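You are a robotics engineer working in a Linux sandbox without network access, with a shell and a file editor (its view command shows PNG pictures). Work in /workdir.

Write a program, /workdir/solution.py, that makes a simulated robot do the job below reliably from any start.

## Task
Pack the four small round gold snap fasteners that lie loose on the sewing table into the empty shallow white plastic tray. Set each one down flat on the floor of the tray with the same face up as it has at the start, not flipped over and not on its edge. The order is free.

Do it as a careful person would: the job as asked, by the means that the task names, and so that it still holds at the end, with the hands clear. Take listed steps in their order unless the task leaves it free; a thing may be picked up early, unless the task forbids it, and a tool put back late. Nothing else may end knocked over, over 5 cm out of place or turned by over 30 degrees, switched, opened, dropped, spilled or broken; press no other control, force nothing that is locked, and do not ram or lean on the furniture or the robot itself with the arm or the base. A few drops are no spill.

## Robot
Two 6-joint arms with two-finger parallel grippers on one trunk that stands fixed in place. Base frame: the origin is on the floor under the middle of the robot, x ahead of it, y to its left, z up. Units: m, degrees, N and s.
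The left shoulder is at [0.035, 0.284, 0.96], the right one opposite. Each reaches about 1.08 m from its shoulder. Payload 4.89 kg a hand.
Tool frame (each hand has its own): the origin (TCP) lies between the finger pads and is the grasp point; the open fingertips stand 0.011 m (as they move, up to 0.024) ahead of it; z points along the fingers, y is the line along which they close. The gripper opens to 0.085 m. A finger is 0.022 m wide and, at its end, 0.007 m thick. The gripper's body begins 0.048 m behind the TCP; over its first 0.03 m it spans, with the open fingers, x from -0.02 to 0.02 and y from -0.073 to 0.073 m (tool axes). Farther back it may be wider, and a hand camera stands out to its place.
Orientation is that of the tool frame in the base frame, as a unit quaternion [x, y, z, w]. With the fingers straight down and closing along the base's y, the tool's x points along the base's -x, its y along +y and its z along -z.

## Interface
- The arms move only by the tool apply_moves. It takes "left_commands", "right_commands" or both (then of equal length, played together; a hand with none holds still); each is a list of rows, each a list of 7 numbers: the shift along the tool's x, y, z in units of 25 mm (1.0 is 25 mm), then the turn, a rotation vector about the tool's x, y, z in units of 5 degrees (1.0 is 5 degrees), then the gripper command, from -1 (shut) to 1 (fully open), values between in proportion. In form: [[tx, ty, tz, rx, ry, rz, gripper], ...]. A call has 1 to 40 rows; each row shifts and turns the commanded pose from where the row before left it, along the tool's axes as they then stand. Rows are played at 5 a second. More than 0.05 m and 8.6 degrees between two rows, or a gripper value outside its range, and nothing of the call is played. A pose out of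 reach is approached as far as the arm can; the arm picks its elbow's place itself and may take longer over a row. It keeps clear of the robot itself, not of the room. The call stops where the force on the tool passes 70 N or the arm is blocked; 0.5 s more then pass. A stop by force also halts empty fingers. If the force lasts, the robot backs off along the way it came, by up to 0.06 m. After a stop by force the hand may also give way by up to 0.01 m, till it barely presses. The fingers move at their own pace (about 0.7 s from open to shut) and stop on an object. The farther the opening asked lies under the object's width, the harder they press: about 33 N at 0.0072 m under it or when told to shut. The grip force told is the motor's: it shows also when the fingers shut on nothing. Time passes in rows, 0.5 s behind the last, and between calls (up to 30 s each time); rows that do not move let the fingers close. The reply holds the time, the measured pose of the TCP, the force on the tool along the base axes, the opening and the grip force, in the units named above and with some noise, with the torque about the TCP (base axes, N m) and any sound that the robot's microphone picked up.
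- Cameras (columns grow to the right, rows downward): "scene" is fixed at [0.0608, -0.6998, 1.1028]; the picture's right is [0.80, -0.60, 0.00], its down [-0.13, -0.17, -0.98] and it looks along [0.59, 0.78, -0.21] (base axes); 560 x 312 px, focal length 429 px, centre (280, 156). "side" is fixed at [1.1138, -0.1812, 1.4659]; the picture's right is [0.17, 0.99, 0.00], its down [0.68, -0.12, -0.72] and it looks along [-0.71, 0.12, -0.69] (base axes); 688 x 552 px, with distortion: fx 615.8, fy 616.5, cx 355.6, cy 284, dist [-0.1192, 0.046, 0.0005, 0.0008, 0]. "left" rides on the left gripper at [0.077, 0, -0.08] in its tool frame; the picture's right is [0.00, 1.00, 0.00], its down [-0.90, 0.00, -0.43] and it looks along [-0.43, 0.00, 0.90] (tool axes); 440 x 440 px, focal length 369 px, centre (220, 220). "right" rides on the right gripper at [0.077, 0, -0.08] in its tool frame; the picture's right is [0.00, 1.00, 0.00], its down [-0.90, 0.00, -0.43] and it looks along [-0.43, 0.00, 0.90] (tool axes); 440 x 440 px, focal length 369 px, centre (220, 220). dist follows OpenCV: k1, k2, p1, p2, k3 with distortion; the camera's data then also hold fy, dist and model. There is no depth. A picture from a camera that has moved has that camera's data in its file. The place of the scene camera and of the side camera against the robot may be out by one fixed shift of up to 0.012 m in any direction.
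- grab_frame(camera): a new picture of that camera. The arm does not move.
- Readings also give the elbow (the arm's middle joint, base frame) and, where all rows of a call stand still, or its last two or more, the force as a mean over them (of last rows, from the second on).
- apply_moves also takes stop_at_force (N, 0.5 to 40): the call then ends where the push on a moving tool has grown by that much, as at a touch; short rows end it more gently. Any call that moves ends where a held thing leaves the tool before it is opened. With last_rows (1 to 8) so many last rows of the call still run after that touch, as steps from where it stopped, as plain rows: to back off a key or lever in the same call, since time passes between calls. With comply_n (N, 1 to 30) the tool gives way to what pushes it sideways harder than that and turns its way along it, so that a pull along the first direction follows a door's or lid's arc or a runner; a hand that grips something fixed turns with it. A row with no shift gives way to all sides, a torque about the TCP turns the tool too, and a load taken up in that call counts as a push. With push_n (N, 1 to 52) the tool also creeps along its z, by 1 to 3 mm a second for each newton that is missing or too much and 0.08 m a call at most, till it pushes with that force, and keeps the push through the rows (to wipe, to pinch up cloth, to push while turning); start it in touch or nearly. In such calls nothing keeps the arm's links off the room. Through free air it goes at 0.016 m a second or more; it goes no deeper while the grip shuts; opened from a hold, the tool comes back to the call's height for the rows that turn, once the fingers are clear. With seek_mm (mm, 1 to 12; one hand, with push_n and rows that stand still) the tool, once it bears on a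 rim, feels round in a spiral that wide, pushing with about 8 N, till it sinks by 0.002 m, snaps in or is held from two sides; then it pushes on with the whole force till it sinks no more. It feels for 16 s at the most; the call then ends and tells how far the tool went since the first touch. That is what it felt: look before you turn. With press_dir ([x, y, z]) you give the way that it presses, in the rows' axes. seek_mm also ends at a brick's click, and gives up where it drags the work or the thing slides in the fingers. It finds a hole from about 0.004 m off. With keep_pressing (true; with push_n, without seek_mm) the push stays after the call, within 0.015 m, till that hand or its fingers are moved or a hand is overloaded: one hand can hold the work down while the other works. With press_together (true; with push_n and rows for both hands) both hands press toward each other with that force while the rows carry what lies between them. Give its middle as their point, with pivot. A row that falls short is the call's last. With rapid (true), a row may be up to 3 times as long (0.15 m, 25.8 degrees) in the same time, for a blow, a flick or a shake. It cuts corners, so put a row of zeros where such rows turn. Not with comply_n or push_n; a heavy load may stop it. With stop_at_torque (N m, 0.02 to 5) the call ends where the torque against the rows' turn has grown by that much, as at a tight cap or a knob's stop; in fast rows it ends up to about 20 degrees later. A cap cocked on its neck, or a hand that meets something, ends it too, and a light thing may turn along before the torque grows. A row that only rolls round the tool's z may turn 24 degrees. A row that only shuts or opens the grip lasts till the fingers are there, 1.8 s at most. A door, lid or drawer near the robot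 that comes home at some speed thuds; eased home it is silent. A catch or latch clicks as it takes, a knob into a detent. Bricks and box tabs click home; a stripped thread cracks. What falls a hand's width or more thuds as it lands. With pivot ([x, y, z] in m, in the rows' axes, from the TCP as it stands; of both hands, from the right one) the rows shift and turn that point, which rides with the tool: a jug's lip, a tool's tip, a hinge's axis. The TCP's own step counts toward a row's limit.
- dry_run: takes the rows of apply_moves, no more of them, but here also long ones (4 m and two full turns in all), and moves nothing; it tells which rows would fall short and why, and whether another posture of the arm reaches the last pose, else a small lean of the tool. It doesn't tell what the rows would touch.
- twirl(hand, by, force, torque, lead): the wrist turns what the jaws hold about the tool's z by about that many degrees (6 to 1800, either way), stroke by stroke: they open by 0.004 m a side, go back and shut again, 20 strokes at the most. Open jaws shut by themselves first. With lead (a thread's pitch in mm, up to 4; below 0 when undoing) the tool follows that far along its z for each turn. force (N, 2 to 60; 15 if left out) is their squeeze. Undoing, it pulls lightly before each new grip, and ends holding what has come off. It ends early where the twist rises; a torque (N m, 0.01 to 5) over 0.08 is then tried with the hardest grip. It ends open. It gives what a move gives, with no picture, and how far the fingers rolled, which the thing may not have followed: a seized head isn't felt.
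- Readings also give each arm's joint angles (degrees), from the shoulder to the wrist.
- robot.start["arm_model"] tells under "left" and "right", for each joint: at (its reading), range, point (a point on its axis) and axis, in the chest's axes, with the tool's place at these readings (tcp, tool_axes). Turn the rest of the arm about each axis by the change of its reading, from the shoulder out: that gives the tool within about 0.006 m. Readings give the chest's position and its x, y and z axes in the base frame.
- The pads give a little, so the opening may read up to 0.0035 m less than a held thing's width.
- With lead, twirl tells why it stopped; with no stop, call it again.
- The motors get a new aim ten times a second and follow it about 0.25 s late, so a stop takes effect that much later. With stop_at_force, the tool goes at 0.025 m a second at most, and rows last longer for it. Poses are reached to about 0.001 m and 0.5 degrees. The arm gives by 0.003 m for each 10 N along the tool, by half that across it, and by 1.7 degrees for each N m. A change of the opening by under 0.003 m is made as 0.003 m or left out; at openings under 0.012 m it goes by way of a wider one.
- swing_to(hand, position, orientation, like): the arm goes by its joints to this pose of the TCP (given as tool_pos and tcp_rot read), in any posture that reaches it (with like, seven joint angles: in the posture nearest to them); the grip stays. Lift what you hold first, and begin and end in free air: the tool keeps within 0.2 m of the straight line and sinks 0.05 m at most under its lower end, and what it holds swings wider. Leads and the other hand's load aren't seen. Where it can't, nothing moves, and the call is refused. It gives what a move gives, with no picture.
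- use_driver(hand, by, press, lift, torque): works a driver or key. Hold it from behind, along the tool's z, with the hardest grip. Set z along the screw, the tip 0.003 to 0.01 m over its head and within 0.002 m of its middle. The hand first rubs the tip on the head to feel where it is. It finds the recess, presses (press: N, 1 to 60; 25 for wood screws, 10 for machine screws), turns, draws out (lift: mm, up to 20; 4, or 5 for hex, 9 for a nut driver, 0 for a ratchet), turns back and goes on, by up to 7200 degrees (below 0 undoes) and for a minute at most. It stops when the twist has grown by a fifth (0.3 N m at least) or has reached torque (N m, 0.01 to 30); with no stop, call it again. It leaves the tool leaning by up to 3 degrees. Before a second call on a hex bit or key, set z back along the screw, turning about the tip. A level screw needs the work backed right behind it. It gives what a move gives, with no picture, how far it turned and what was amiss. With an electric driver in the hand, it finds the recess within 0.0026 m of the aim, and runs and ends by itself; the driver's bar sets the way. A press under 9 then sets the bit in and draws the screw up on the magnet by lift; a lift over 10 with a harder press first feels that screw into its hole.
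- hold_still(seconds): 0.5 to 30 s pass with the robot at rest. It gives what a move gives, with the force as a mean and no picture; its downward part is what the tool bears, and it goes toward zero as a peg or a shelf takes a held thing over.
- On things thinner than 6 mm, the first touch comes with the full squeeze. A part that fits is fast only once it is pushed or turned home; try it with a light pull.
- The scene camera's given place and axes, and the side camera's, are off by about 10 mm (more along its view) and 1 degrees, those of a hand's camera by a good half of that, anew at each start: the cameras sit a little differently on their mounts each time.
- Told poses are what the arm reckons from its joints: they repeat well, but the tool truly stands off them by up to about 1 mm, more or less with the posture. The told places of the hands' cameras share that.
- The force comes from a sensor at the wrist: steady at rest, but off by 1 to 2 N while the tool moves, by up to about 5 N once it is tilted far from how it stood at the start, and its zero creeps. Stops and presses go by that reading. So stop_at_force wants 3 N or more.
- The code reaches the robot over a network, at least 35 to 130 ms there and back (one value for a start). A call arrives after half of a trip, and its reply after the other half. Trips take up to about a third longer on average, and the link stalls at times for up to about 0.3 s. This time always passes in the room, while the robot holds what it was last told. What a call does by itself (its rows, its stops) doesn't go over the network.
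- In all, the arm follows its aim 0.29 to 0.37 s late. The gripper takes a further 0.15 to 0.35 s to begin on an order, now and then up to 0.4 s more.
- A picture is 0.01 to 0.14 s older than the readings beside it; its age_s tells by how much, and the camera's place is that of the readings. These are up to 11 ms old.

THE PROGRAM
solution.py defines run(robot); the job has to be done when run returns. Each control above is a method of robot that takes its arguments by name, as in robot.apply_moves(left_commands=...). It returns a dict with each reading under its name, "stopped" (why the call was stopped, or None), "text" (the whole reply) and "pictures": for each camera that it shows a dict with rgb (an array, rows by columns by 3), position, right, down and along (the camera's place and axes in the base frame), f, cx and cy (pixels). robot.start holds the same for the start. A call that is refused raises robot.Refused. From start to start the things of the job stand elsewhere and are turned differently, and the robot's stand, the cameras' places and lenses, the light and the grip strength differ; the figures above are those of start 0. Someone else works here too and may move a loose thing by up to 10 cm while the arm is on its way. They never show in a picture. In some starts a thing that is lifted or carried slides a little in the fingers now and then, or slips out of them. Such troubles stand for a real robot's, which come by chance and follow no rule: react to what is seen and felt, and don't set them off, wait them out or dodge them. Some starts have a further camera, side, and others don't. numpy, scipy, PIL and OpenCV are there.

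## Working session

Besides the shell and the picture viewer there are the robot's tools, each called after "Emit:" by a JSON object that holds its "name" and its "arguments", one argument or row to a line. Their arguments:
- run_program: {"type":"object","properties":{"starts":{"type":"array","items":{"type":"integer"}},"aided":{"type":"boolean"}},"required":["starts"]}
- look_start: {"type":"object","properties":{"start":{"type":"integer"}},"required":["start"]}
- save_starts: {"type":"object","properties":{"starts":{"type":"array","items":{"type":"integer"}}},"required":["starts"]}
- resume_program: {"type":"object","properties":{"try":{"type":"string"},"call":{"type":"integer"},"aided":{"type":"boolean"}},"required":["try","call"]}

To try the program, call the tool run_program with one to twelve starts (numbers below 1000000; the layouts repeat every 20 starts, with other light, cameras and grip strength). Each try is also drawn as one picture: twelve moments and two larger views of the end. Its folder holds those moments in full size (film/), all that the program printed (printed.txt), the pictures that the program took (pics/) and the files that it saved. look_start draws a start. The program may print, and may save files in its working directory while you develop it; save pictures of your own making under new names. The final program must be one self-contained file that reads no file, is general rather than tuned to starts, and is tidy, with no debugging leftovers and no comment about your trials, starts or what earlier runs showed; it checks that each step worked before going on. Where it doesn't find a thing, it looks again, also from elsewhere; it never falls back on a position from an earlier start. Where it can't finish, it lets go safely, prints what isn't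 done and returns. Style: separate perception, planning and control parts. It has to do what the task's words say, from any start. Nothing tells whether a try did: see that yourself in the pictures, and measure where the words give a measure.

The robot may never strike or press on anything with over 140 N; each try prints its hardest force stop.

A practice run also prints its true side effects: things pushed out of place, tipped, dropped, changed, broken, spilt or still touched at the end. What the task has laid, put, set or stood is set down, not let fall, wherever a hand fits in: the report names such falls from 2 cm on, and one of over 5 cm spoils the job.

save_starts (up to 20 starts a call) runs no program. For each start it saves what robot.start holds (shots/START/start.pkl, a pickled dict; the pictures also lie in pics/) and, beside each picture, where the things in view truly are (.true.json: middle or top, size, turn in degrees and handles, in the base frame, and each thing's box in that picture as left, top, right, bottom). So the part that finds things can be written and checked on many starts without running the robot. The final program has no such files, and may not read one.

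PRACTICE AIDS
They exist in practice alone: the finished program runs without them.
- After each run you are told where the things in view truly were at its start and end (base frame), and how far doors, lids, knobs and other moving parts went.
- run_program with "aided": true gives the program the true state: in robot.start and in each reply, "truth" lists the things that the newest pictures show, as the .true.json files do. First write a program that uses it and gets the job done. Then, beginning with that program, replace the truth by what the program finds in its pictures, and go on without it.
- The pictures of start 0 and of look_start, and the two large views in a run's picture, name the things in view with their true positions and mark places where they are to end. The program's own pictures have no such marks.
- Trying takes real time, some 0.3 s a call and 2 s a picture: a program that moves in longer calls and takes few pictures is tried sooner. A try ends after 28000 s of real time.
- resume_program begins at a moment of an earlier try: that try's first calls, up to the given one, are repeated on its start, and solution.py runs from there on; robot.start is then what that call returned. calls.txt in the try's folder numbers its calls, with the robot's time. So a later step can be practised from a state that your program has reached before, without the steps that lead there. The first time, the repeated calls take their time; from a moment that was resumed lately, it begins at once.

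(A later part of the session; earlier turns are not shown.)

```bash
        for snap in unseen:
            if self.in_plain_view(view, snap.xy):
                snap.located = snap.packed = False
        for seen in found:
            missing = [snap for snap in self.snaps if not snap.located and snap is not held]
            if missing:
                snap = min(missing, key=lambda snap: (not snap.fallen, distance(snap.xy, seen.xy)))
                snap.seen, snap.located = seen, True
            else:
                self.snaps.append(Snap(seen))

    def in_plain_view(self, view, xy):
        """Whether neither the frame, the fingers nor the tray's walls hide anything round this place."""
        pixels = view.project(at_height(xy + 0.011 * circle(8), self.table.z))
        if self.tray is None or not view.shows(pixels).all():
            return bool(view.shows(pixels).all())
        levels = self.table.z + np.linspace(TRAY_FLOOR, TRAY_HEIGHT, 3)
        inside = np.array([self.tray.outside(view.on_plane(pixels, z)) < 0 for z in levels])
        return bool(np.all(inside == self.tray.holds(xy)))


# ======================================================================================
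# Planning
# ======================================================================================

@dataclass
class Spot:
    """Where the fingertips come down, with the hand's turn (0: closing along the base's y) and lean."""
    xy: np.ndarray
    yaw: float
    lean: float = 0.0
    room: float = np.inf


YAWS = np.arange(-90.0, 90.1, 7.5)


def room_for_fingers(xy, yaw, gap, tray, others):
    """For each place, the least clearance of the opened fingers from the tray's walls and other snaps."""
    xy, axes = np.atleast_2d(xy), turn2(yaw)
    root = gap / 2 + FINGER_ROOT
    ring = np.array([(a * FINGER_HALF_WIDTH, b * root) for a in (-1, 1) for b in np.linspace(-1, 1, 9)])
    outside = tray.outside(xy[:, None] + ring @ axes.T)
    room = np.where(tray.outside(xy) < 0, -outside.max(axis=1) - TRAY_WALL, outside.min(axis=1))
    for other in others:
        apart = box_distance((other - xy) @ axes, [FINGER_HALF_WIDTH, gap / 2 + FINGER_END])
        room = np.minimum(room, apart - SNAP_RADIUS)
    return room


def plan_grasp(xy, yaws, tray, others, failed_yaws=()):
    """Of the grasps at these turns, the one with room for the fingers that is best centred and least turned."""
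    best, best_merit = None, -np.inf
    for yaw in yaws:
        tried = sum(abs(yaw - failed) < 25 for failed in failed_yaws)
        for shift in (0.0, -0.003, 0.003, -0.006, 0.006):
            place = xy + shift * heading(yaw)
            room = room_for_fingers(place, yaw, PICK_GAP, tray, others)[0]
            merit = min(room, 0.012) - 0.002 * abs(yaw) / 90 - 0.7 * abs(shift) - 0.004 * tried
            if merit > best_merit:
                best, best_merit = Spot(place, yaw, room=room), merit
    return best


def plan_place(tray, others, base):
    """A free spot on the tray's floor within an arm's reach, in two rows of two where that fits."""
    local = square_grid(0.054, 0.003).reshape(-1, 2)
    local = local[np.abs(local[:, 1]) < 0.028]
    places = tray.world(local)
    off_pattern = distance(np.abs(local), [0.027, 0.018])
    reach = distance(places, base)
    best, best_merit = None, -np.inf
    for yaw in YAWS:
        room = room_for_fingers(places, yaw, RELEASE_GAP, tray, others)
        merit = np.minimum(room, 0.012) - 0.1 * off_pattern - 0.001 * abs(yaw) / 90 + 0.002 * reach
        merit[(reach > REACH) | (room < 0.006)] = -np.inf
        index = merit.argmax()
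        if merit[index] > best_merit:
            best, best_merit = Spot(places[index], yaw, room=room[index]), merit[index]
    return best


def free_places(scene, others, from_tray):
    """Places of bare table, well inside its free front part and away from the tray and other snaps."""
    table = scene.table
    places = table.GRID[(table.room > 0.06) & (table.depth(table.GRID) < SAFE_DEPTH - 0.07)]
    places = places[scene.tray.outside(places) > from_tray]
    for other in others:
        places = places[distance(places, other) > 0.06]
    return places


def plan_relay(scene, others, bases):
    """A free spot where one arm can leave a snap for the other."""
    places = free_places(scene, others, 0.04)
    reach = np.max([distance(places, base) for base in bases], axis=0)
    return Spot(places[reach.argmin()], 0.0) if reach.size and reach.min() < REACH else None


def plan_turning_place(xy, scene, others, base):
    """The place nearest to xy where an arm has room to lean its hand to the left and right."""
    places = free_places(scene, others, 0.17)
    places = places[(distance(places, base) < REACH - 0.12) & (np.abs(places[:, 1] - base[1]) < 0.36)]
    return places[distance(places, xy).argmin()] if len(places) else None


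def roomy_yaw(xy, base, lean):
    """The quarter turn at which this lean takes the wrist sideways toward the arm's own plane."""
    toward_plane = 0.7 * base[1] - xy[1]
    return 90.0 if toward_plane * lean > 0 else -90.0


def plan_viewpoint(xy, height, table, base):
    """The place nearest to xy that is within the arm's reach and short of the machines."""
    xy = xy - [max(0.0, table.depth(xy) - SAFE_DEPTH), 0.0]
    reach = REACH - 0.15 * max(0.0, height - CLOSE_HEIGHT)
    return at_height(base + (xy - base) * min(1.0, reach / distance(xy, base)), table.z + height)


def plan_search(scene):
    """Places to look at and the hand's turns there: behind each wall of the tray, then along the table."""
    views = []
    for local in np.array([[1, 0], [-1, 0], [0, 1], [0, -1]]):
        outward = turn2(scene.tray.yaw) @ local
        views.append((scene.tray.world(local * (TRAY_HALF + 0.01)),
                      min(YAWS, key=lambda yaw: heading(yaw) @ outward)))
    for depth, yaw in ((0.06, 30.0), (0.24, -30.0)):
        for y in np.sign(yaw) * np.linspace(-0.55, 0.55, 7):
            views.append((np.array([np.polyval(scene.table.edge, y) + depth, y]), yaw))
    return views


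# ======================================================================================
# Control
# ======================================================================================

def hand_turn(yaw, lean=0.0):
    """The tool's orientation: fingers down, leant about their closing line, turned about the vertical."""
    return Rotation.from_euler("ZY", [yaw, lean], degrees=True) * Rotation.from_quat([0, 1, 0, 0])


class Arm:
    """One arm with its gripper and camera. Places are those of the middle of the fingertips."""

    def __init__(self, robot, side):
        self.robot, self.side = robot, side
        self.reading = robot.start
        self.mount = Mount()
        self.mirror = np.array([1.0, SIDES[side], 1.0])
        first_axis = robot.start["arm_model"][side]["point"][0]
        self.base = (np.array(robot.start["chest position"]) + first_axis)[:2]
        self.aim, self.aim_turn, self.aim_gap = self.tips, self.turn, self.gap

    @property
    def turn(self):
        return Rotation.from_quat(self.reading[self.side + "_tcp_rot"])

    @property
    def tips(self):
        return np.array(self.reading[self.side + "_tool_pos"]) + self.turn.apply([0, 0, TIP])

    @property
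    def overhang(self):
        """How far the lowest corner of the fingertips lies under their middle."""
        return FINGER_HALF_WIDTH * abs(self.aim_turn.apply([1, 0, 0])[2])

    @property
    def gap(self):
        return float(self.reading[self.side + "_finger_gap"])

    @property
    def holding(self):
        return self.aim_gap == 0 and self.gap > 0.0025

    def view(self, reply):
        return View(reply["pictures"][self.side], self.mount, self.tips, self.turn, self.gap)

    def look(self):
        return self.view(self.robot.grab_frame(camera=self.side))

    def move(self, place, turn=None, gap=None, step=0.045):
        """Go along a straight line, starting and ending gently. True if the hand got there."""
        turn = self.aim_turn if turn is None else turn
        angle = np.degrees((self.aim_turn.inv() * turn).magnitude())
        if gap in (None, self.aim_gap) and distance(place, self.aim) < 0.0004 and angle < 0.5:
            return True
        self.aim_gap = self.aim_gap if gap is None else gap
        count = int(np.ceil(np.pi / 2 * max(distance(place, self.aim) / step, angle / 8, 0.1)))
        shares = (1 - np.cos(np.linspace(0, np.pi, count + 1)[1:])) / 2
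        return self._follow(np.array(place, float), turn, np.append(shares, 1.0))

    def rise(self, z, step=0.03):
        """Go straight up to z, unless the hand is that high already."""
        return self.aim[2] >= z - 0.003 or self.move(at_height(self.aim[:2], z), step=step)

    def touch_down(self, z, doubt):
        """Go straight down to a surface expected within doubt of z, briskly and then slowly.

        Returns the height of the fingertips' lowest corner at the touch, or None without one.
        """
        for goal, step in ((z + doubt, 0.005), (z - doubt, 0.0015)):
            count = int(np.ceil((self.aim[2] - self.overhang - goal) / step))
            if count > 0:
                self._follow(at_height(self.aim[:2], goal + self.overhang), self.aim_turn,
                             np.linspace(0, 1, count + 1)[1:], stop_at_force=TOUCH_FORCE)
                if self.reading["stopped"]:
                    return self.tips[2] - self.overhang
        return None

    def grip(self, gap):
        """Set the opening and wait for the fingers."""
        self.aim_gap = gap
        self._follow(self.aim, self.aim_turn, np.ones(6))

    def _follow(self, place, turn, shares, **options):
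        """Play the poses that lie at these shares of the way from the present aim to the new one."""
        swing = (self.aim_turn.inv() * turn).as_rotvec()
        shares = np.append(0.0, shares)
        turns = self.aim_turn * Rotation.from_rotvec(shares[:, None] * swing)
        tcps = self.aim + shares[:, None] * (place - self.aim) - turns.apply([0, 0, TIP])
        rows = np.column_stack([turns[:-1].inv().apply(np.diff(tcps, axis=0)) / 0.025,
                                np.degrees(np.diff(shares)[:, None] * swing) / 5,
                                np.full(len(shares) - 1, np.clip(2 * self.aim_gap / FULL_GAP - 1, -1, 1))])
        for first in range(0, len(rows), 40):
            commands = {self.side + "_commands": rows[first:first + 40].tolist()}
            self.reading = self.robot.apply_moves(**commands, **options)
            if self.reading["stopped"]:
                break
        arrived = not self.reading["stopped"] and distance(self.tips, place) < 0.004
        self.aim = place if arrived else self.tips
        self.aim_turn = turn if np.degrees((self.turn.inv() * turn).magnitude()) < 1.5 else self.turn
        return arrived


# ======================================================================================
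# The job
# ======================================================================================

class Setback(Exception):
    """A step didn't work; the job looks again and goes on from what it sees."""


class Job:
    MAX_ROUNDS = 40
    MAX_SETBACKS = 7        # for one snap

    def __init__(self, robot):
        self.robot = robot
        self.arms = [Arm(robot, side) for side in SIDES]
        self.arm = self.arms[-1]        # the arm at work; the other one is parked
        self.scene = None
        self.held = None
        self.failed_grasps = []

    # ---- moving and looking ----

    def go(self, place, turn=None, gap=None, step=0.045):
        if not self.arm.move(place, turn, gap, step):
            self.check_hold()
            raise Setback("the %s hand didn't get to its aim" % self.arm.side)

    def park(self):
        if self.scene:
            self.arm.rise(self.scene.table.z + TRAVEL_HEIGHT)
        self.arm.move(PARK_PLACE * self.arm.mirror, hand_turn(0))

    def use(self, arm):
        if arm is not self.arm:
            self.park()
            self.arm = arm

    def nearest_arm(self, xy):
        if distance(xy, self.arm.base) < REACH - 0.08:
            return self.arm
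        return min(self.arms, key=lambda arm: distance(xy, arm.base))

    def survey(self):
        """Pictures of the whole table from above; both arms end parked."""
        for arm in self.arms:
            arm.move(PARK_PLACE * arm.mirror, hand_turn(0), FULL_GAP)
        views = []
        for arm in self.arms:
            for place in SURVEY_PLACES[::-1]:
                arm.move(place * arm.mirror)
                views.append(arm.look())
            arm.move(PARK_PLACE * arm.mirror)
        return views

    def view_from(self, xy, height, yaw=0.0):
        """A picture from above xy, reached without sweeping low over the table."""
        arm, table = self.arm, self.scene.table
        place = plan_viewpoint(xy, height + 0.02 * (not table.felt), table, arm.base)
        if not arm.rise(table.z + min(height, CLOSE_HEIGHT if distance(arm.aim[:2], place[:2]) < 0.1 else 0.09)):
            self.check_hold()
        self.go(place, hand_turn(yaw), None if self.held else PICK_GAP)
        return arm.look()

    def look_at(self, xy, height, yaw=0.0):
        self.scene.note(self.view_from(xy, height, yaw), self.held)

    def look_at_tray(self, height=OVERVIEW_HEIGHT):
        """Measure the tray and see what lies in it, following it if it has been moved."""
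        scene = self.scene
        for extra in (0.0, 0.0, 0.06, 0.06):
            view = self.view_from(scene.tray.xy - [0.02, 0.0], height + extra)
            tray = find_tray(view, scene.table.z)
            scene.tray = tray or scene.tray
            if tray and tray.seen > 0.55 and tray.support > 0.8:
                scene.note(view, self.held)
                return
        raise Setback("the tray isn't where it was")

    def sight(self, snap, height, yaw):
        """See a snap again from right above it."""
        before = snap.xy
        view = self.view_from(before, height, yaw)
        self.scene.note(view)
        if snap.seen.view is not view:
            snap.located = snap.packed = False
        if not snap.located or distance(snap.xy, before) > 0.03:
            raise Setback("a snap isn't where it was")
        return snap.seen

    def search(self, places):
        """Look at these places, with these turns of the hand, until no snap is missing."""
        for xy, yaw in places:
            if len(self.scene.located) >= SNAP_COUNT and not any(
                    snap.fallen and not snap.located for snap in self.scene.snaps):
                return
            self.use(self.nearest_arm(xy))
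            self.look_at(xy, TRAVEL_HEIGHT, yaw)

    def examine(self, snap, approach=True):
        """Look at a snap from close by, from more sides if one view leaves a doubt: its attitude."""
        scene, mount = self.scene, self.arm.mount
        track = [self.sight(snap, TRAVEL_HEIGHT, 0.0)] if approach else []
        yaw = plan_grasp(snap.xy, YAWS, scene.tray, scene.others(snap)).yaw if approach else self.yaw()
        close = [self.sight(snap, CLOSE_HEIGHT, yaw)]
        attitude = find_attitude(close)
        if not mount.known or attitude.face != STUD_UP or attitude.misfit > 0.16 or attitude.relief < 0.035:
            turns = [turn for turn in yaw + np.array([-120, -60, 60, 120]) if abs(turn) <= 100]
            close += [self.sight(snap, CLOSE_HEIGHT, turn) for turn in sorted(turns, key=lambda t: abs(t - yaw))[:2]]
            attitude = find_attitude(close)
        if attitude.face == STUD_UP and approach and all(seen.whole for seen in track + close):
            if not mount.learn(track + close):
                raise Setback("a snap moved while it was looked at")
            attitude = find_attitude(close)
        if snap.first_face is None:
            snap.first_face = STUD_UP if attitude.face == ON_EDGE or snap.fallen else attitude.face
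        return attitude

    def yaw(self):
        x, y, _ = self.arm.aim_turn.apply([0, 1, 0])
        return float(np.degrees(np.arctan2(-x, y)))

    # ---- handling ----

    def pick(self, snap, spot, width, grip_height=0.001):
        """Feel for the surface beside a snap, grip it grip_height above that and lift it."""
        arm, scene = self.arm, self.scene
        xy = snap.xy
        self.failed_grasps.append((xy, spot.yaw))
        self.go(at_height(spot.xy, arm.aim[2]), hand_turn(spot.yaw, spot.lean), PICK_GAP)
        surface = scene.surface(xy)
        touch = arm.touch_down(surface, 0.010 if scene.table.felt else 0.035)
        if touch is None or touch > surface + (0.003 if scene.table.felt else 0.03):
            raise Setback("the fingers didn't come down beside the snap")
        if not spot.lean and (not scene.table.felt or touch < surface - 0.003):
            scene.table.z += touch - surface
            scene.table.felt = True
            for each in self.arms:
                each.mount.refit()
        self.go(arm.aim + [0, 0, grip_height])
        arm.grip(0.0)
        if abs(arm.gap - width) > 0.003:
            arm.grip(PICK_GAP)
            raise Setback("the fingers didn't shut on the snap")
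        self.failed_grasps.pop()
        self.held, snap.located, snap.packed = snap, False, False
        arm.rise(scene.table.z + CARRY_HEIGHT + arm.overhang, 0.012)
        self.check_hold()

    def check_hold(self):
        """If the snap has left the fingers, look for it where the hand has just been."""
        if self.held and not self.arm.holding:
            self.held.fallen, self.held = True, None
            self.arm.grip(PICK_GAP)
            here = self.arm.aim[:2]
            self.search([(here, 0.0), (here, 60.0), (here, -60.0)])
            raise Setback("a snap slipped out of the fingers")

    def carry_to(self, spot):
        lift = CARRY_HEIGHT + FINGER_HALF_WIDTH * abs(np.sin(np.radians(spot.lean)))
        self.go(at_height(spot.xy, self.scene.table.z + lift), hand_turn(spot.yaw, spot.lean), step=0.03)
        self.check_hold()

    def set_down(self):
        """Lower the held snap till it touches the surface under it, let go and lift the hand off."""
        arm, snap = self.arm, self.held
        surface = self.scene.surface(arm.aim[:2])
        touch = arm.touch_down(surface, 0.008)
        self.check_hold()
        if touch is None or touch > surface + 0.010:
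            arm.rise(self.scene.table.z + CARRY_HEIGHT)
            raise Setback("the snap didn't come down on the surface")
        arm.grip(RELEASE_GAP)
        self.held, snap.fallen = None, False
        here = arm.aim[:2]
        arm.rise(self.scene.table.z + CLOSE_HEIGHT, 0.015)
        self.scene.note(self.view_from(here, CLOSE_HEIGHT, self.yaw()))
        if not snap.located:
            raise Setback("the snap isn't where it was set down")

    def put_in_tray(self):
        """Carry the held snap over a free spot of the tray, make sure of the tray and set it down."""
        scene = self.scene
        for _ in range(5):
            spot = plan_place(scene.tray, scene.others(self.held), self.arm.base)
            if spot is None:
                return self.hand_on()
            self.carry_to(spot)
            view = self.arm.look()
            tray = fit_tray(view, scene.tray, scene.table.z)
            if tray.seen < 0.15 or tray.support < 0.7 or tray.weakest < 0.5:
                self.look_at_tray(0.11)
                continue
            scene.tray = tray
            room = room_for_fingers(spot.xy, spot.yaw, RELEASE_GAP, tray, scene.others(self.held))[0]
            if tray.holds(spot.xy) and room > min(spot.room, 0.012) - 0.004:
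                return self.set_down()
        raise Setback("no sure spot was found in the tray")

    def hand_on(self):
        """Leave the held snap on the table where the other arm reaches it."""
        spot = plan_relay(self.scene, self.scene.others(self.held), [arm.base for arm in self.arms])
        if spot is None:
            raise Setback("neither the tray nor a free spot is in reach")
        self.carry_to(spot)
        self.set_down()

    def grasp(self, snap, attitude, yaws=YAWS):
        failed = [yaw for xy, yaw in self.failed_grasps if distance(xy, snap.xy) < 0.015]
        return plan_grasp(attitude.xy, yaws, self.scene.tray, self.scene.others(snap), failed)

    def turn_over(self, snap, attitude):
        """Bring a fallen snap a step nearer to its first face: from its back to its edge, from there flat."""
        scene, base = self.scene, self.arm.base
        place = plan_turning_place(attitude.xy, scene, scene.others(snap), base)
        if place is None:
            raise Setback("there is no room to turn a snap over")
        if attitude.face == ON_EDGE:
            facing = (attitude.stud_yaw + 90) % 180 - 90
            by_rim = self.grasp(snap, attitude, [facing])
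            by_faces = self.grasp(snap, attitude, [facing - 90 if facing > 0 else facing + 90])
            if by_rim.room > min(0.002, by_faces.room):
                self.pick(snap, by_rim, 2 * SNAP_RADIUS, 0.0035)
                stud_ahead = heading(facing) @ heading(attitude.stud_yaw) > 0
                lean = LEAN_DOWN if stud_ahead == (snap.first_face == STUD_UP) else 45.0
                spot = Spot(place, roomy_yaw(place, base, lean), lean)
            else:
                self.pick(snap, by_faces, SNAP_HEIGHT)
                spot = Spot(place, 0.0)
        elif distance(place, attitude.xy) > 0.015:
            self.pick(snap, self.grasp(snap, attitude), 2 * SNAP_RADIUS)
            spot = Spot(place, 0.0)
        else:
            yaw = roomy_yaw(place, base, LEAN_UP)
            corner = FINGER_HALF_WIDTH * np.cos(np.radians(LEAN_UP)) + 0.0007
            self.pick(snap, Spot(attitude.xy - corner * heading(yaw), yaw, LEAN_UP), 2 * SNAP_RADIUS, 0.0006)
            spot = Spot(place, yaw, LEAN_DOWN)
        if distance(spot.xy, self.arm.aim[:2]) > 0.03:
            self.carry_to(Spot(spot.xy, spot.yaw))
        self.carry_to(spot)
        self.set_down()

    def advance(self, snap):
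        """Take one snap a step further: into the tray if it lies right, else toward lying right."""
        scene = self.scene
        attitude = self.examine(snap)
        if attitude.face != snap.first_face:
            return self.turn_over(snap, attitude)
        spot = self.grasp(snap, attitude)
        if scene.tray.holds(snap.xy) and not (snap.fallen and spot.room > 0.003):
            snap.packed = True
            return
        self.pick(snap, spot, 2 * SNAP_RADIUS)
        self.put_in_tray()
        if scene.tray.holds(snap.xy):
            snap.packed = self.examine(snap, approach=False).face == snap.first_face
            self.look_at_tray()

    # ---- the order of work ----

    def arm_for(self, snap):
        """The arm that reaches the snap and has the shortest stretch to it and to the tray."""
        def stretch(arm):
            to_snap, to_tray = distance(snap.xy, arm.base), distance(self.scene.tray.xy, arm.base)
            return to_snap > REACH - 0.015, max(to_snap, to_tray - 0.02) - 0.04 * (arm is self.arm)
        return min(self.arms, key=stretch)

    def next_snap(self):
        waiting = [snap for snap in self.scene.located if not snap.packed and snap.setbacks < self.MAX_SETBACKS]
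        return min(waiting, default=None, key=lambda snap: (
            snap.setbacks // 3, not (snap.seen.whole or snap.fallen), self.arm_for(snap) is not self.arm,
            -self.scene.tray.outside(snap.xy)))

    def packed_count(self):
        return sum(snap.packed for snap in self.scene.snaps)

    def look_everywhere(self):
        self.park()
        self.scene.note_survey(self.survey())
        if self.scene.tray:
            self.search(plan_search(self.scene))

    def let_go(self):
        """Set a snap that is still held down on whatever lies under the hand."""
        if self.held:
            if self.arm.holding:
                self.arm.touch_down(self.scene.table.z, 0.008)
            self.arm.grip(RELEASE_GAP)
            self.held = None

    def work(self):
        searches = 0
        for _ in range(self.MAX_ROUNDS):
            if self.packed_count() >= SNAP_COUNT:
                return
            snap = self.next_snap() if self.scene.tray else None
            try:
                if snap:
                    self.use(self.arm_for(snap))
                    self.advance(snap)
                elif searches < 3:
                    searches += 1
                    self.look_everywhere()
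                else:
                    return
            except (Setback, self.robot.Refused) as setback:
                print("Setback:", setback)
                self.let_go()
                if snap:
                    snap.setbacks += 1

    def run(self):
        first_views = [arm.view(self.robot.start) for arm in self.arms]
        self.scene = Scene(first_views + self.survey())
        self.work()
        self.park()
        missing = SNAP_COUNT - self.packed_count()
        print("All snaps lie in the tray." if missing <= 0 else "Not done: %d snaps aren't packed." % missing)


def run(robot):
    Job(robot).run()
E
cat > dev/log.py <<'E'


# ---------------- development logging ----------------
import pickle as _pickle, sys as _sys
class _Spy:
    def __init__(self, robot):
        self.r=robot; self.start=robot.start; self.Refused=robot.Refused; self.n=0; self.log=[]; self.job=None; self.truth=None
    def __getattr__(self, name):
        fn=getattr(self.r,name)
        def call(**kw):
            out=fn(**kw); self.n+=1
            if name=='grab_frame':
                side=kw['camera']; arm=[a for a in self.job.arms if a.side==side][0]
                tr=[t for t in out.get('truth',[]) if t['name'] in('snap fastener','pod tray') and 'centre' in t]
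                self.truth=tr
                st=[]; f=_sys._getframe(1)
                while f and len(st)<7: st.append(f.f_code.co_name); f=f.f_back
                st=[s for s in st if s not in('look','view_from','<listcomp>','w')]
                sc=self.job.scene
                self.log.append(dict(n=self.n,side=side,pic=out['pictures'][side],truth=tr,gap=arm.gap,err=arm.mount.error.copy(),known=arm.mount.known,tips=arm.tips,turn=arm.turn.as_quat(),table_z=sc.table.z if sc else None,edge=sc.table.edge if sc else None,tray=(sc.tray.xy,sc.tray.yaw) if sc and sc.tray else None,stack=['']+st))
                print(self.n,'look',side,st[:3],' '.join('%s(%.3f,%.3f,%.3f t%d)'%(t['name'][0],*t['centre'],t['tilt']) for t in tr))
            elif name!='dry_run':
                side='left' if 'left_commands' in kw else 'right'
                extra=[l for l in out['text'].split('\n') if not l.startswith(('left','right','clock','chest','stopped'))]
                print(self.n,out['clock'],side,len(kw.get(side+'_commands',[])),out[side+'_tool_pos'],'gap',out[side+'_finger_gap'],out[side+'_grasp_force'],'F',out[side+'_ft_force'],(out['stopped'] or '')[:70],[e[:200] for e in extra] or '')
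            return out
        return call
def _trace(name):
    fn=globals()[name]
    def w(*a,**k):
        out=fn(*a,**k)
        if _sys._getframe(1).f_code.co_name!='find_tray': print('   ',name,'->',out)
        return out
    globals()[name]=w
Sighting.__repr__=lambda s:'S(%.4f,%.4f c%.2f)'%(*s.xy,s.cover)
Tray.__repr__=lambda s:'Tray(%.4f,%.4f %.1f seen %.2f sup %.2f weak %.2f)'%(*s.xy,s.yaw,s.seen,s.support,s.weakest)
Spot.__repr__=lambda s:'Spot(%.4f,%.4f yaw %.1f lean %.0f room %.4f)'%(*s.xy,s.yaw,s.lean,s.room)
Attitude.__repr__=lambda s:'Att(%s %.4f,%.4f stud %.0f misfit %.3f relief %.3f)'%(s.face,*s.xy,s.stud_yaw,s.misfit,s.relief)
for _n in ('find_tray','fit_tray','plan_grasp','plan_place','plan_relay','find_snaps','find_attitude','plan_turning_place'): _trace(_n)
np.set_printoptions(precision=4,suppress=True,legacy='1.25')
def run(robot):
    spy=_Spy(robot); job=Job(spy); spy.job=job
    try: (dev_main(job) if 'dev_main' in globals() else job.run())
    finally:
        _pickle.dump(spy.log,open('looks.pkl','wb'))
        print('table',job.scene.table.z,job.scene.table.edge,'mounts',[(a.mount.error[:3]*1000,np.degrees(a.mount.error[3:])) for a in job.arms])
        print('\n'.join(['.'*100]*0))
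E
cat > dev/exp_roll.py <<'E'

def dev_main(job):
    first=[a.view(job.robot.start) for a in job.arms]
    job.scene=Scene(first+job.survey())
    snap=job.next_snap()
    job.use(job.arm_for(snap))
    for want in (STUD_DOWN,STUD_UP):
        for k in range(7):
            try:
                att=job.examine(snap)
                t=min([t for t in job.robot.truth if t['name'][0]=='s'],key=lambda t:distance(t['centre'][:2],att.xy))
                print('EXP',want,att,'TRUE',t['centre'],t['tilt'],t['yaw'])
                snap.first_face=want
                if att.face==want: break
                job.turn_over(snap,att)
            except Setback as e:
                print('EXP setback',e); job.let_go()
    job.park()
E
cat dev/core.py dev/log.py dev/exp_roll.py > solution.py; python3 -c "import solution"
```

```text
(no output)
```

Emit:
{"name": "run_program", "arguments": {
  "starts": [2,3],
  "aided": true
}}

```text
start 2: the program crashed; ended at 166 s after 65 calls; force stops 0; side effects: none; picture: runs/004_start2/film.png
truly, at the start (base frame, m): snap fastener middle [0.514, -0.092, 0.802], turned 25.0 degrees; pod tray top [0.509, 0.021, 0.804], turned -87.0 degrees; snap fastener middle [0.648, -0.222, 0.802], turned -110.0 degrees; snap fastener middle [0.575, 0.452, 0.802], turned 50.0 degrees; snap fastener middle [0.611, 0.225, 0.802], turned 65.0 degrees; pod tray middle [0.509, 0.021, 0.817], turned -87.0 degrees; pincushion middle [0.742, 0.325, 0.831], turned 96.0 degrees; leather tab middle [0.761, 0.227, 0.801], turned -174.0 degrees; sewing machine stitch length dial middle [0.863, 0.367, 1.015], turned to 60.0 degrees (shut 0.0, open 120.0); snap press lever middle [0.839, 0.083, 1.08], turned to -0.0 degrees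 (shut 0.0, open 40.0); sewing machine power switch middle [0.828, 0.384, 0.838], slid to 0.0 (shut 0.0, open 0.018); quilted coaster middle [0.742, 0.476, 0.802], turned 96.0 degrees; snap press ram middle [0.856, 0.085, 0.938], slid to -0.0 (shut 0.0, open 0.06); sewing machine hand wheel middle [0.934, 0.311, 1.015], turned to -0.0 degrees (shut 0.0, open 360.0); little wreath middle [0.834, -0.208, 0.811], turned 96.0 degrees; sewing machine middle [0.914, 0.513, 0.943], turned -84.0 degrees
truly, at the end (base frame, m): 
truly, parts that move: sewing machine stitch length dial turns from 0 (shut) to 120 (open) degrees: 60 at the start, 60 to 60 on the way, 60 at the end; snap press lever turns from 0 (shut) to 40 (open) degrees: -0 at the start, -0 to -0 on the way, -0 at the end; sewing machine power switch slides from 0 (shut) to 18 (open) mm: 0 at the start, 0 to 0 on the way, 0 at the end; snap press ram slides from 0 (shut) to 60 (open) mm: -0 at the start, -0 to -0 on the way, -0 at the end; sewing machine hand wheel turns from 0 (shut) to 360 (open) degrees: -0 at the start, -0 to -0 on the way, -0 at the end; glue gun stand switch slides from 0 (shut) to 18 (open) mm: 0 at the start, 0 to 0 on the way, 0 at the end
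gap 0.0295 0.2 F [0.4, 0.6, 0.2]  
49 128.5 right 6 [0.6474, -0.2262, 0.827] gap 0.014 38.1 F [0.4, 0.7, -0.1]  
50 130.7 right 7 [0.6472, -0.2263, 0.869] gap 0.014 38.1 F [1.4, 0.6, -0.2]  
51 138.9 right 37 [0.6484, -0.2428, 0.8708] gap 0.014 37.4 F [2.6, 2.0, -1.9]  
52 141.2 right 8 [0.6481, -0.2426, 0.8332] gap 0.014 37.4 F [1.6, 2.1, -2.0]  
53 143.4 right 11 [0.6479, -0.2428, 0.826] gap 0.014 37.9 F [2.5, 2.0, -1.1] stopped in row 8 (right hand): the force on the tool changed by as muc 
54 145.8 right 6 [0.6478, -0.2428, 0.826] gap 0.0238 0.0 F [2.1, 1.9, -2.0]  
55 147.7 right 6 [0.6482, -0.2431, 0.8672] gap 0.0238 0.1 F [2.0, 2.1, -2.1]  
56 150.3 right 9 [0.649, -0.2286, 0.8716] gap 0.0295 0.2 F [0.5, 0.2, -0.2]  
57 look right ['set_down', 'turn_over', 'dev_main'] 
    find_snaps -> [S(0.6481,-0.2346 c1.12)]
58 155.0 right 19 [0.6486, -0.2349, 0.9533] gap 0.0295 0.1 F [-0.1, 0.6, -0.9]  
59 look right ['sight', 'examine', 'dev_main'] 
    find_snaps -> [S(0.6493,-0.2356 c1.03)]
    plan_grasp -> Spot(0.6493,-0.2356 yaw 0.0 lean 0 room 0.1584)
60 156.7 right 4 [0.6495, -0.2359, 0.8719] gap 0.0295 0.0 F [0.7, 0.4, 0.2]  
61 look right ['sight', 'examine', 'dev_main'] 
    find_snaps -> [S(0.6494,-0.2355 c1.07)]
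    find_attitude -> Att(stud down 0.6478,-0.2355 stud 0 misfit 0.048 relief 0.007)
62 160.2 right 13 [0.6497, -0.236, 0.8716] gap 0.0295 0.1 F [0.6, 0.7, 0.0]  
63 look right ['sight', 'examine', 'dev_main'] 
    find_snaps -> [S(0.6491,-0.2366 c1.07)]
64 166.2 right 25 [0.6493, -0.2361, 0.8714] gap 0.0295 0.0 F [1.2, 0.3, -0.6]  
65 look right ['sight', 'examine', 'dev_main'] 
    find_snaps -> [S(0.6487,-0.2347 c1.09)]
    find_attitude -> Att(stud down 0.6480,-0.2356 stud 0 misfit 0.048 relief 0.006)
table 0.7997000480144524 [-0.0852  0.4481] mounts [(array([0., 0., 0.]), array([0., 0., 0.])), (array([ 3.1758, -0.5303,  4.7556]), array([ 0.1673, -0.297 , -0.1394]))]

Traceback (most recent call last):
  File "solution.py", line 1122, in run
    try: (dev_main(job) if 'dev_main' in globals() else job.run())
          ~~~~~~~~^^^^^
  File "solution.py", line 1137, in dev_main
    t=min([t for t in job.robot.truth if t['name'][0]=='s'],key=lambda t:distance(t['centre'][:2],att.xy))
ValueError: min() iterable argument is empty

start 3: the program crashed; ended at 245 s after 112 calls; force stops 0; side effects: none; picture: runs/004_start3/film.png
truly, at the start (base frame, m): snap fastener middle [0.671, -0.311, 0.802], turned 152.0 degrees; pod tray top [0.66, -0.162, 0.804], turned 98.0 degrees; snap fastener middle [0.705, -0.378, 0.802], turned -66.0 degrees; snap fastener middle [0.769, 0.128, 0.802], turned -162.0 degrees; snap fastener middle [0.593, 0.135, 0.802], turned -66.0 degrees; pincushion middle [0.853, 0.155, 0.831], turned 84.0 degrees; leather tab middle [0.852, 0.055, 0.801], turned 174.0 degrees; sewing machine stitch length dial middle [0.981, 0.172, 1.015], turned to 60.0 degrees (shut 0.0, open 120.0); snap press lever middle [0.898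, -0.101, 1.08], turned to -0.0 degrees (shut 0.0, open 40.0); pod tray middle [0.66, -0.162, 0.817], turned 98.0 degrees; sewing machine power switch middle [0.949, 0.195, 0.838], slid to 0.0 (shut 0.0, open 0.018); snap press ram middle [0.915, -0.103, 0.938], slid to -0.0 (shut 0.0, open 0.06); quilted coaster middle [0.884, 0.303, 0.802], turned 84.0 degrees; sewing machine hand wheel middle [1.038, 0.102, 1.015], turned to -0.0 degrees (shut 0.0, open 360.0); gift bow middle [0.781, -0.511, 0.811], turned 84.0 degrees; thread spool middle [1.055, 0.264, 1.096], turned 84.0 degrees
truly, at the end (base frame, m): 
truly, parts that move: sewing machine stitch length dial turns from 0 (shut) to 120 (open) degrees: 60 at the start, 60 to 60 on the way, 60 at the end; snap press lever turns from 0 (shut) to 40 (open) degrees: -0 at the start, -0 to -0 on the way, -0 at the end; sewing machine power switch slides from 0 (shut) to 18 (open) mm: 0 at the start, 0 to 0 on the way, 0 at the end; snap press ram slides from 0 (shut) to 60 (open) mm: -0 at the start, -0 to -0 on the way, -0 at the end; sewing machine hand wheel turns from 0 (shut) to 360 (open) degrees: -0 at the start, -0 to -0 on the way, -0 at the end
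, -0.5, -0.3]  
96 207.7 right 7 [0.4794, -0.3852, 0.8692] gap 0.014 22.0 F [-0.2, -0.1, 0.0]  
97 215.6 right 36 [0.5239, -0.3967, 0.8689] gap 0.014 21.8 F [-1.0, -0.3, 0.4]  
98 218.1 right 9 [0.524, -0.3824, 0.8708] gap 0.014 22.0 F [-0.2, 1.0, 2.5]  
99 220.5 right 8 [0.524, -0.3821, 0.8329] gap 0.014 21.9 F [0.2, 1.2, 3.2]  
100 222.6 right 11 [0.5242, -0.3821, 0.8259] gap 0.014 21.6 F [0.3, 1.0, 3.6] stopped in row 8 (right hand): the force on the tool changed by as muc 
101 224.7 right 6 [0.5241, -0.3821, 0.8259] gap 0.0242 0.1 F [0.3, 1.0, 3.2]  
102 226.7 right 6 [0.524, -0.3818, 0.8672] gap 0.0242 0.1 F [0.4, 0.8, 2.3]  
103 229.2 right 9 [0.5238, -0.396, 0.8712] gap 0.03 0.1 F [0.0, -0.5, -0.2]  
104 look right ['set_down', 'turn_over', 'dev_main'] 
    find_snaps -> [S(0.5238,-0.3892 c1.04)]
105 233.9 right 19 [0.5236, -0.3893, 0.9535] gap 0.03 0.0 F [-0.5, -0.3, -0.3]  
106 look right ['sight', 'examine', 'dev_main'] 
    find_snaps -> [S(0.7039,-0.3784 c0.87), S(0.5247,-0.3883 c1.03)]
    plan_grasp -> Spot(0.5247,-0.3883 yaw 0.0 lean 0 room 0.1288)
107 235.6 right 4 [0.5244, -0.3885, 0.8716] gap 0.03 0.1 F [-0.5, 0.0, 0.2]  
108 look right ['sight', 'examine', 'dev_main'] 
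    find_snaps -> [S(0.5250,-0.3883 c1.09)]
    find_attitude -> Att(stud down 0.5233,-0.3884 stud 0 misfit 0.049 relief 0.013)
109 239.1 right 13 [0.5245, -0.3885, 0.8718] gap 0.03 0.0 F [0.0, -0.7, -0.3]  
110 look right ['sight', 'examine', 'dev_main'] 
    find_snaps -> [S(0.5244,-0.3893 c1.06)]
111 245.1 right 25 [0.5239, -0.389, 0.8715] gap 0.03 0.0 F [-0.9, -0.2, 0.1]  
112 look right ['sight', 'examine', 'dev_main'] 
    find_snaps -> [S(0.5244,-0.3872 c1.04)]
    find_attitude -> Att(stud down 0.5235,-0.3884 stud 0 misfit 0.063 relief 0.014)
table 0.7993 [0.0879 0.5007] mounts [(array([0., 0., 0.]), array([0., 0., 0.])), (array([-5.4224, -0.9841, -3.3334]), array([-0.1871, -0.0236, -0.0018]))]

Traceback (most recent call last):
  File "solution.py", line 1122, in run
    try: (dev_main(job) if 'dev_main' in globals() else job.run())
          ~~~~~~~~^^^^^
  File "solution.py", line 1137, in dev_main
    t=min([t for t in job.robot.truth if t['name'][0]=='s'],key=lambda t:distance(t['centre'][:2],att.xy))
ValueError: min() iterable argument is empty
```

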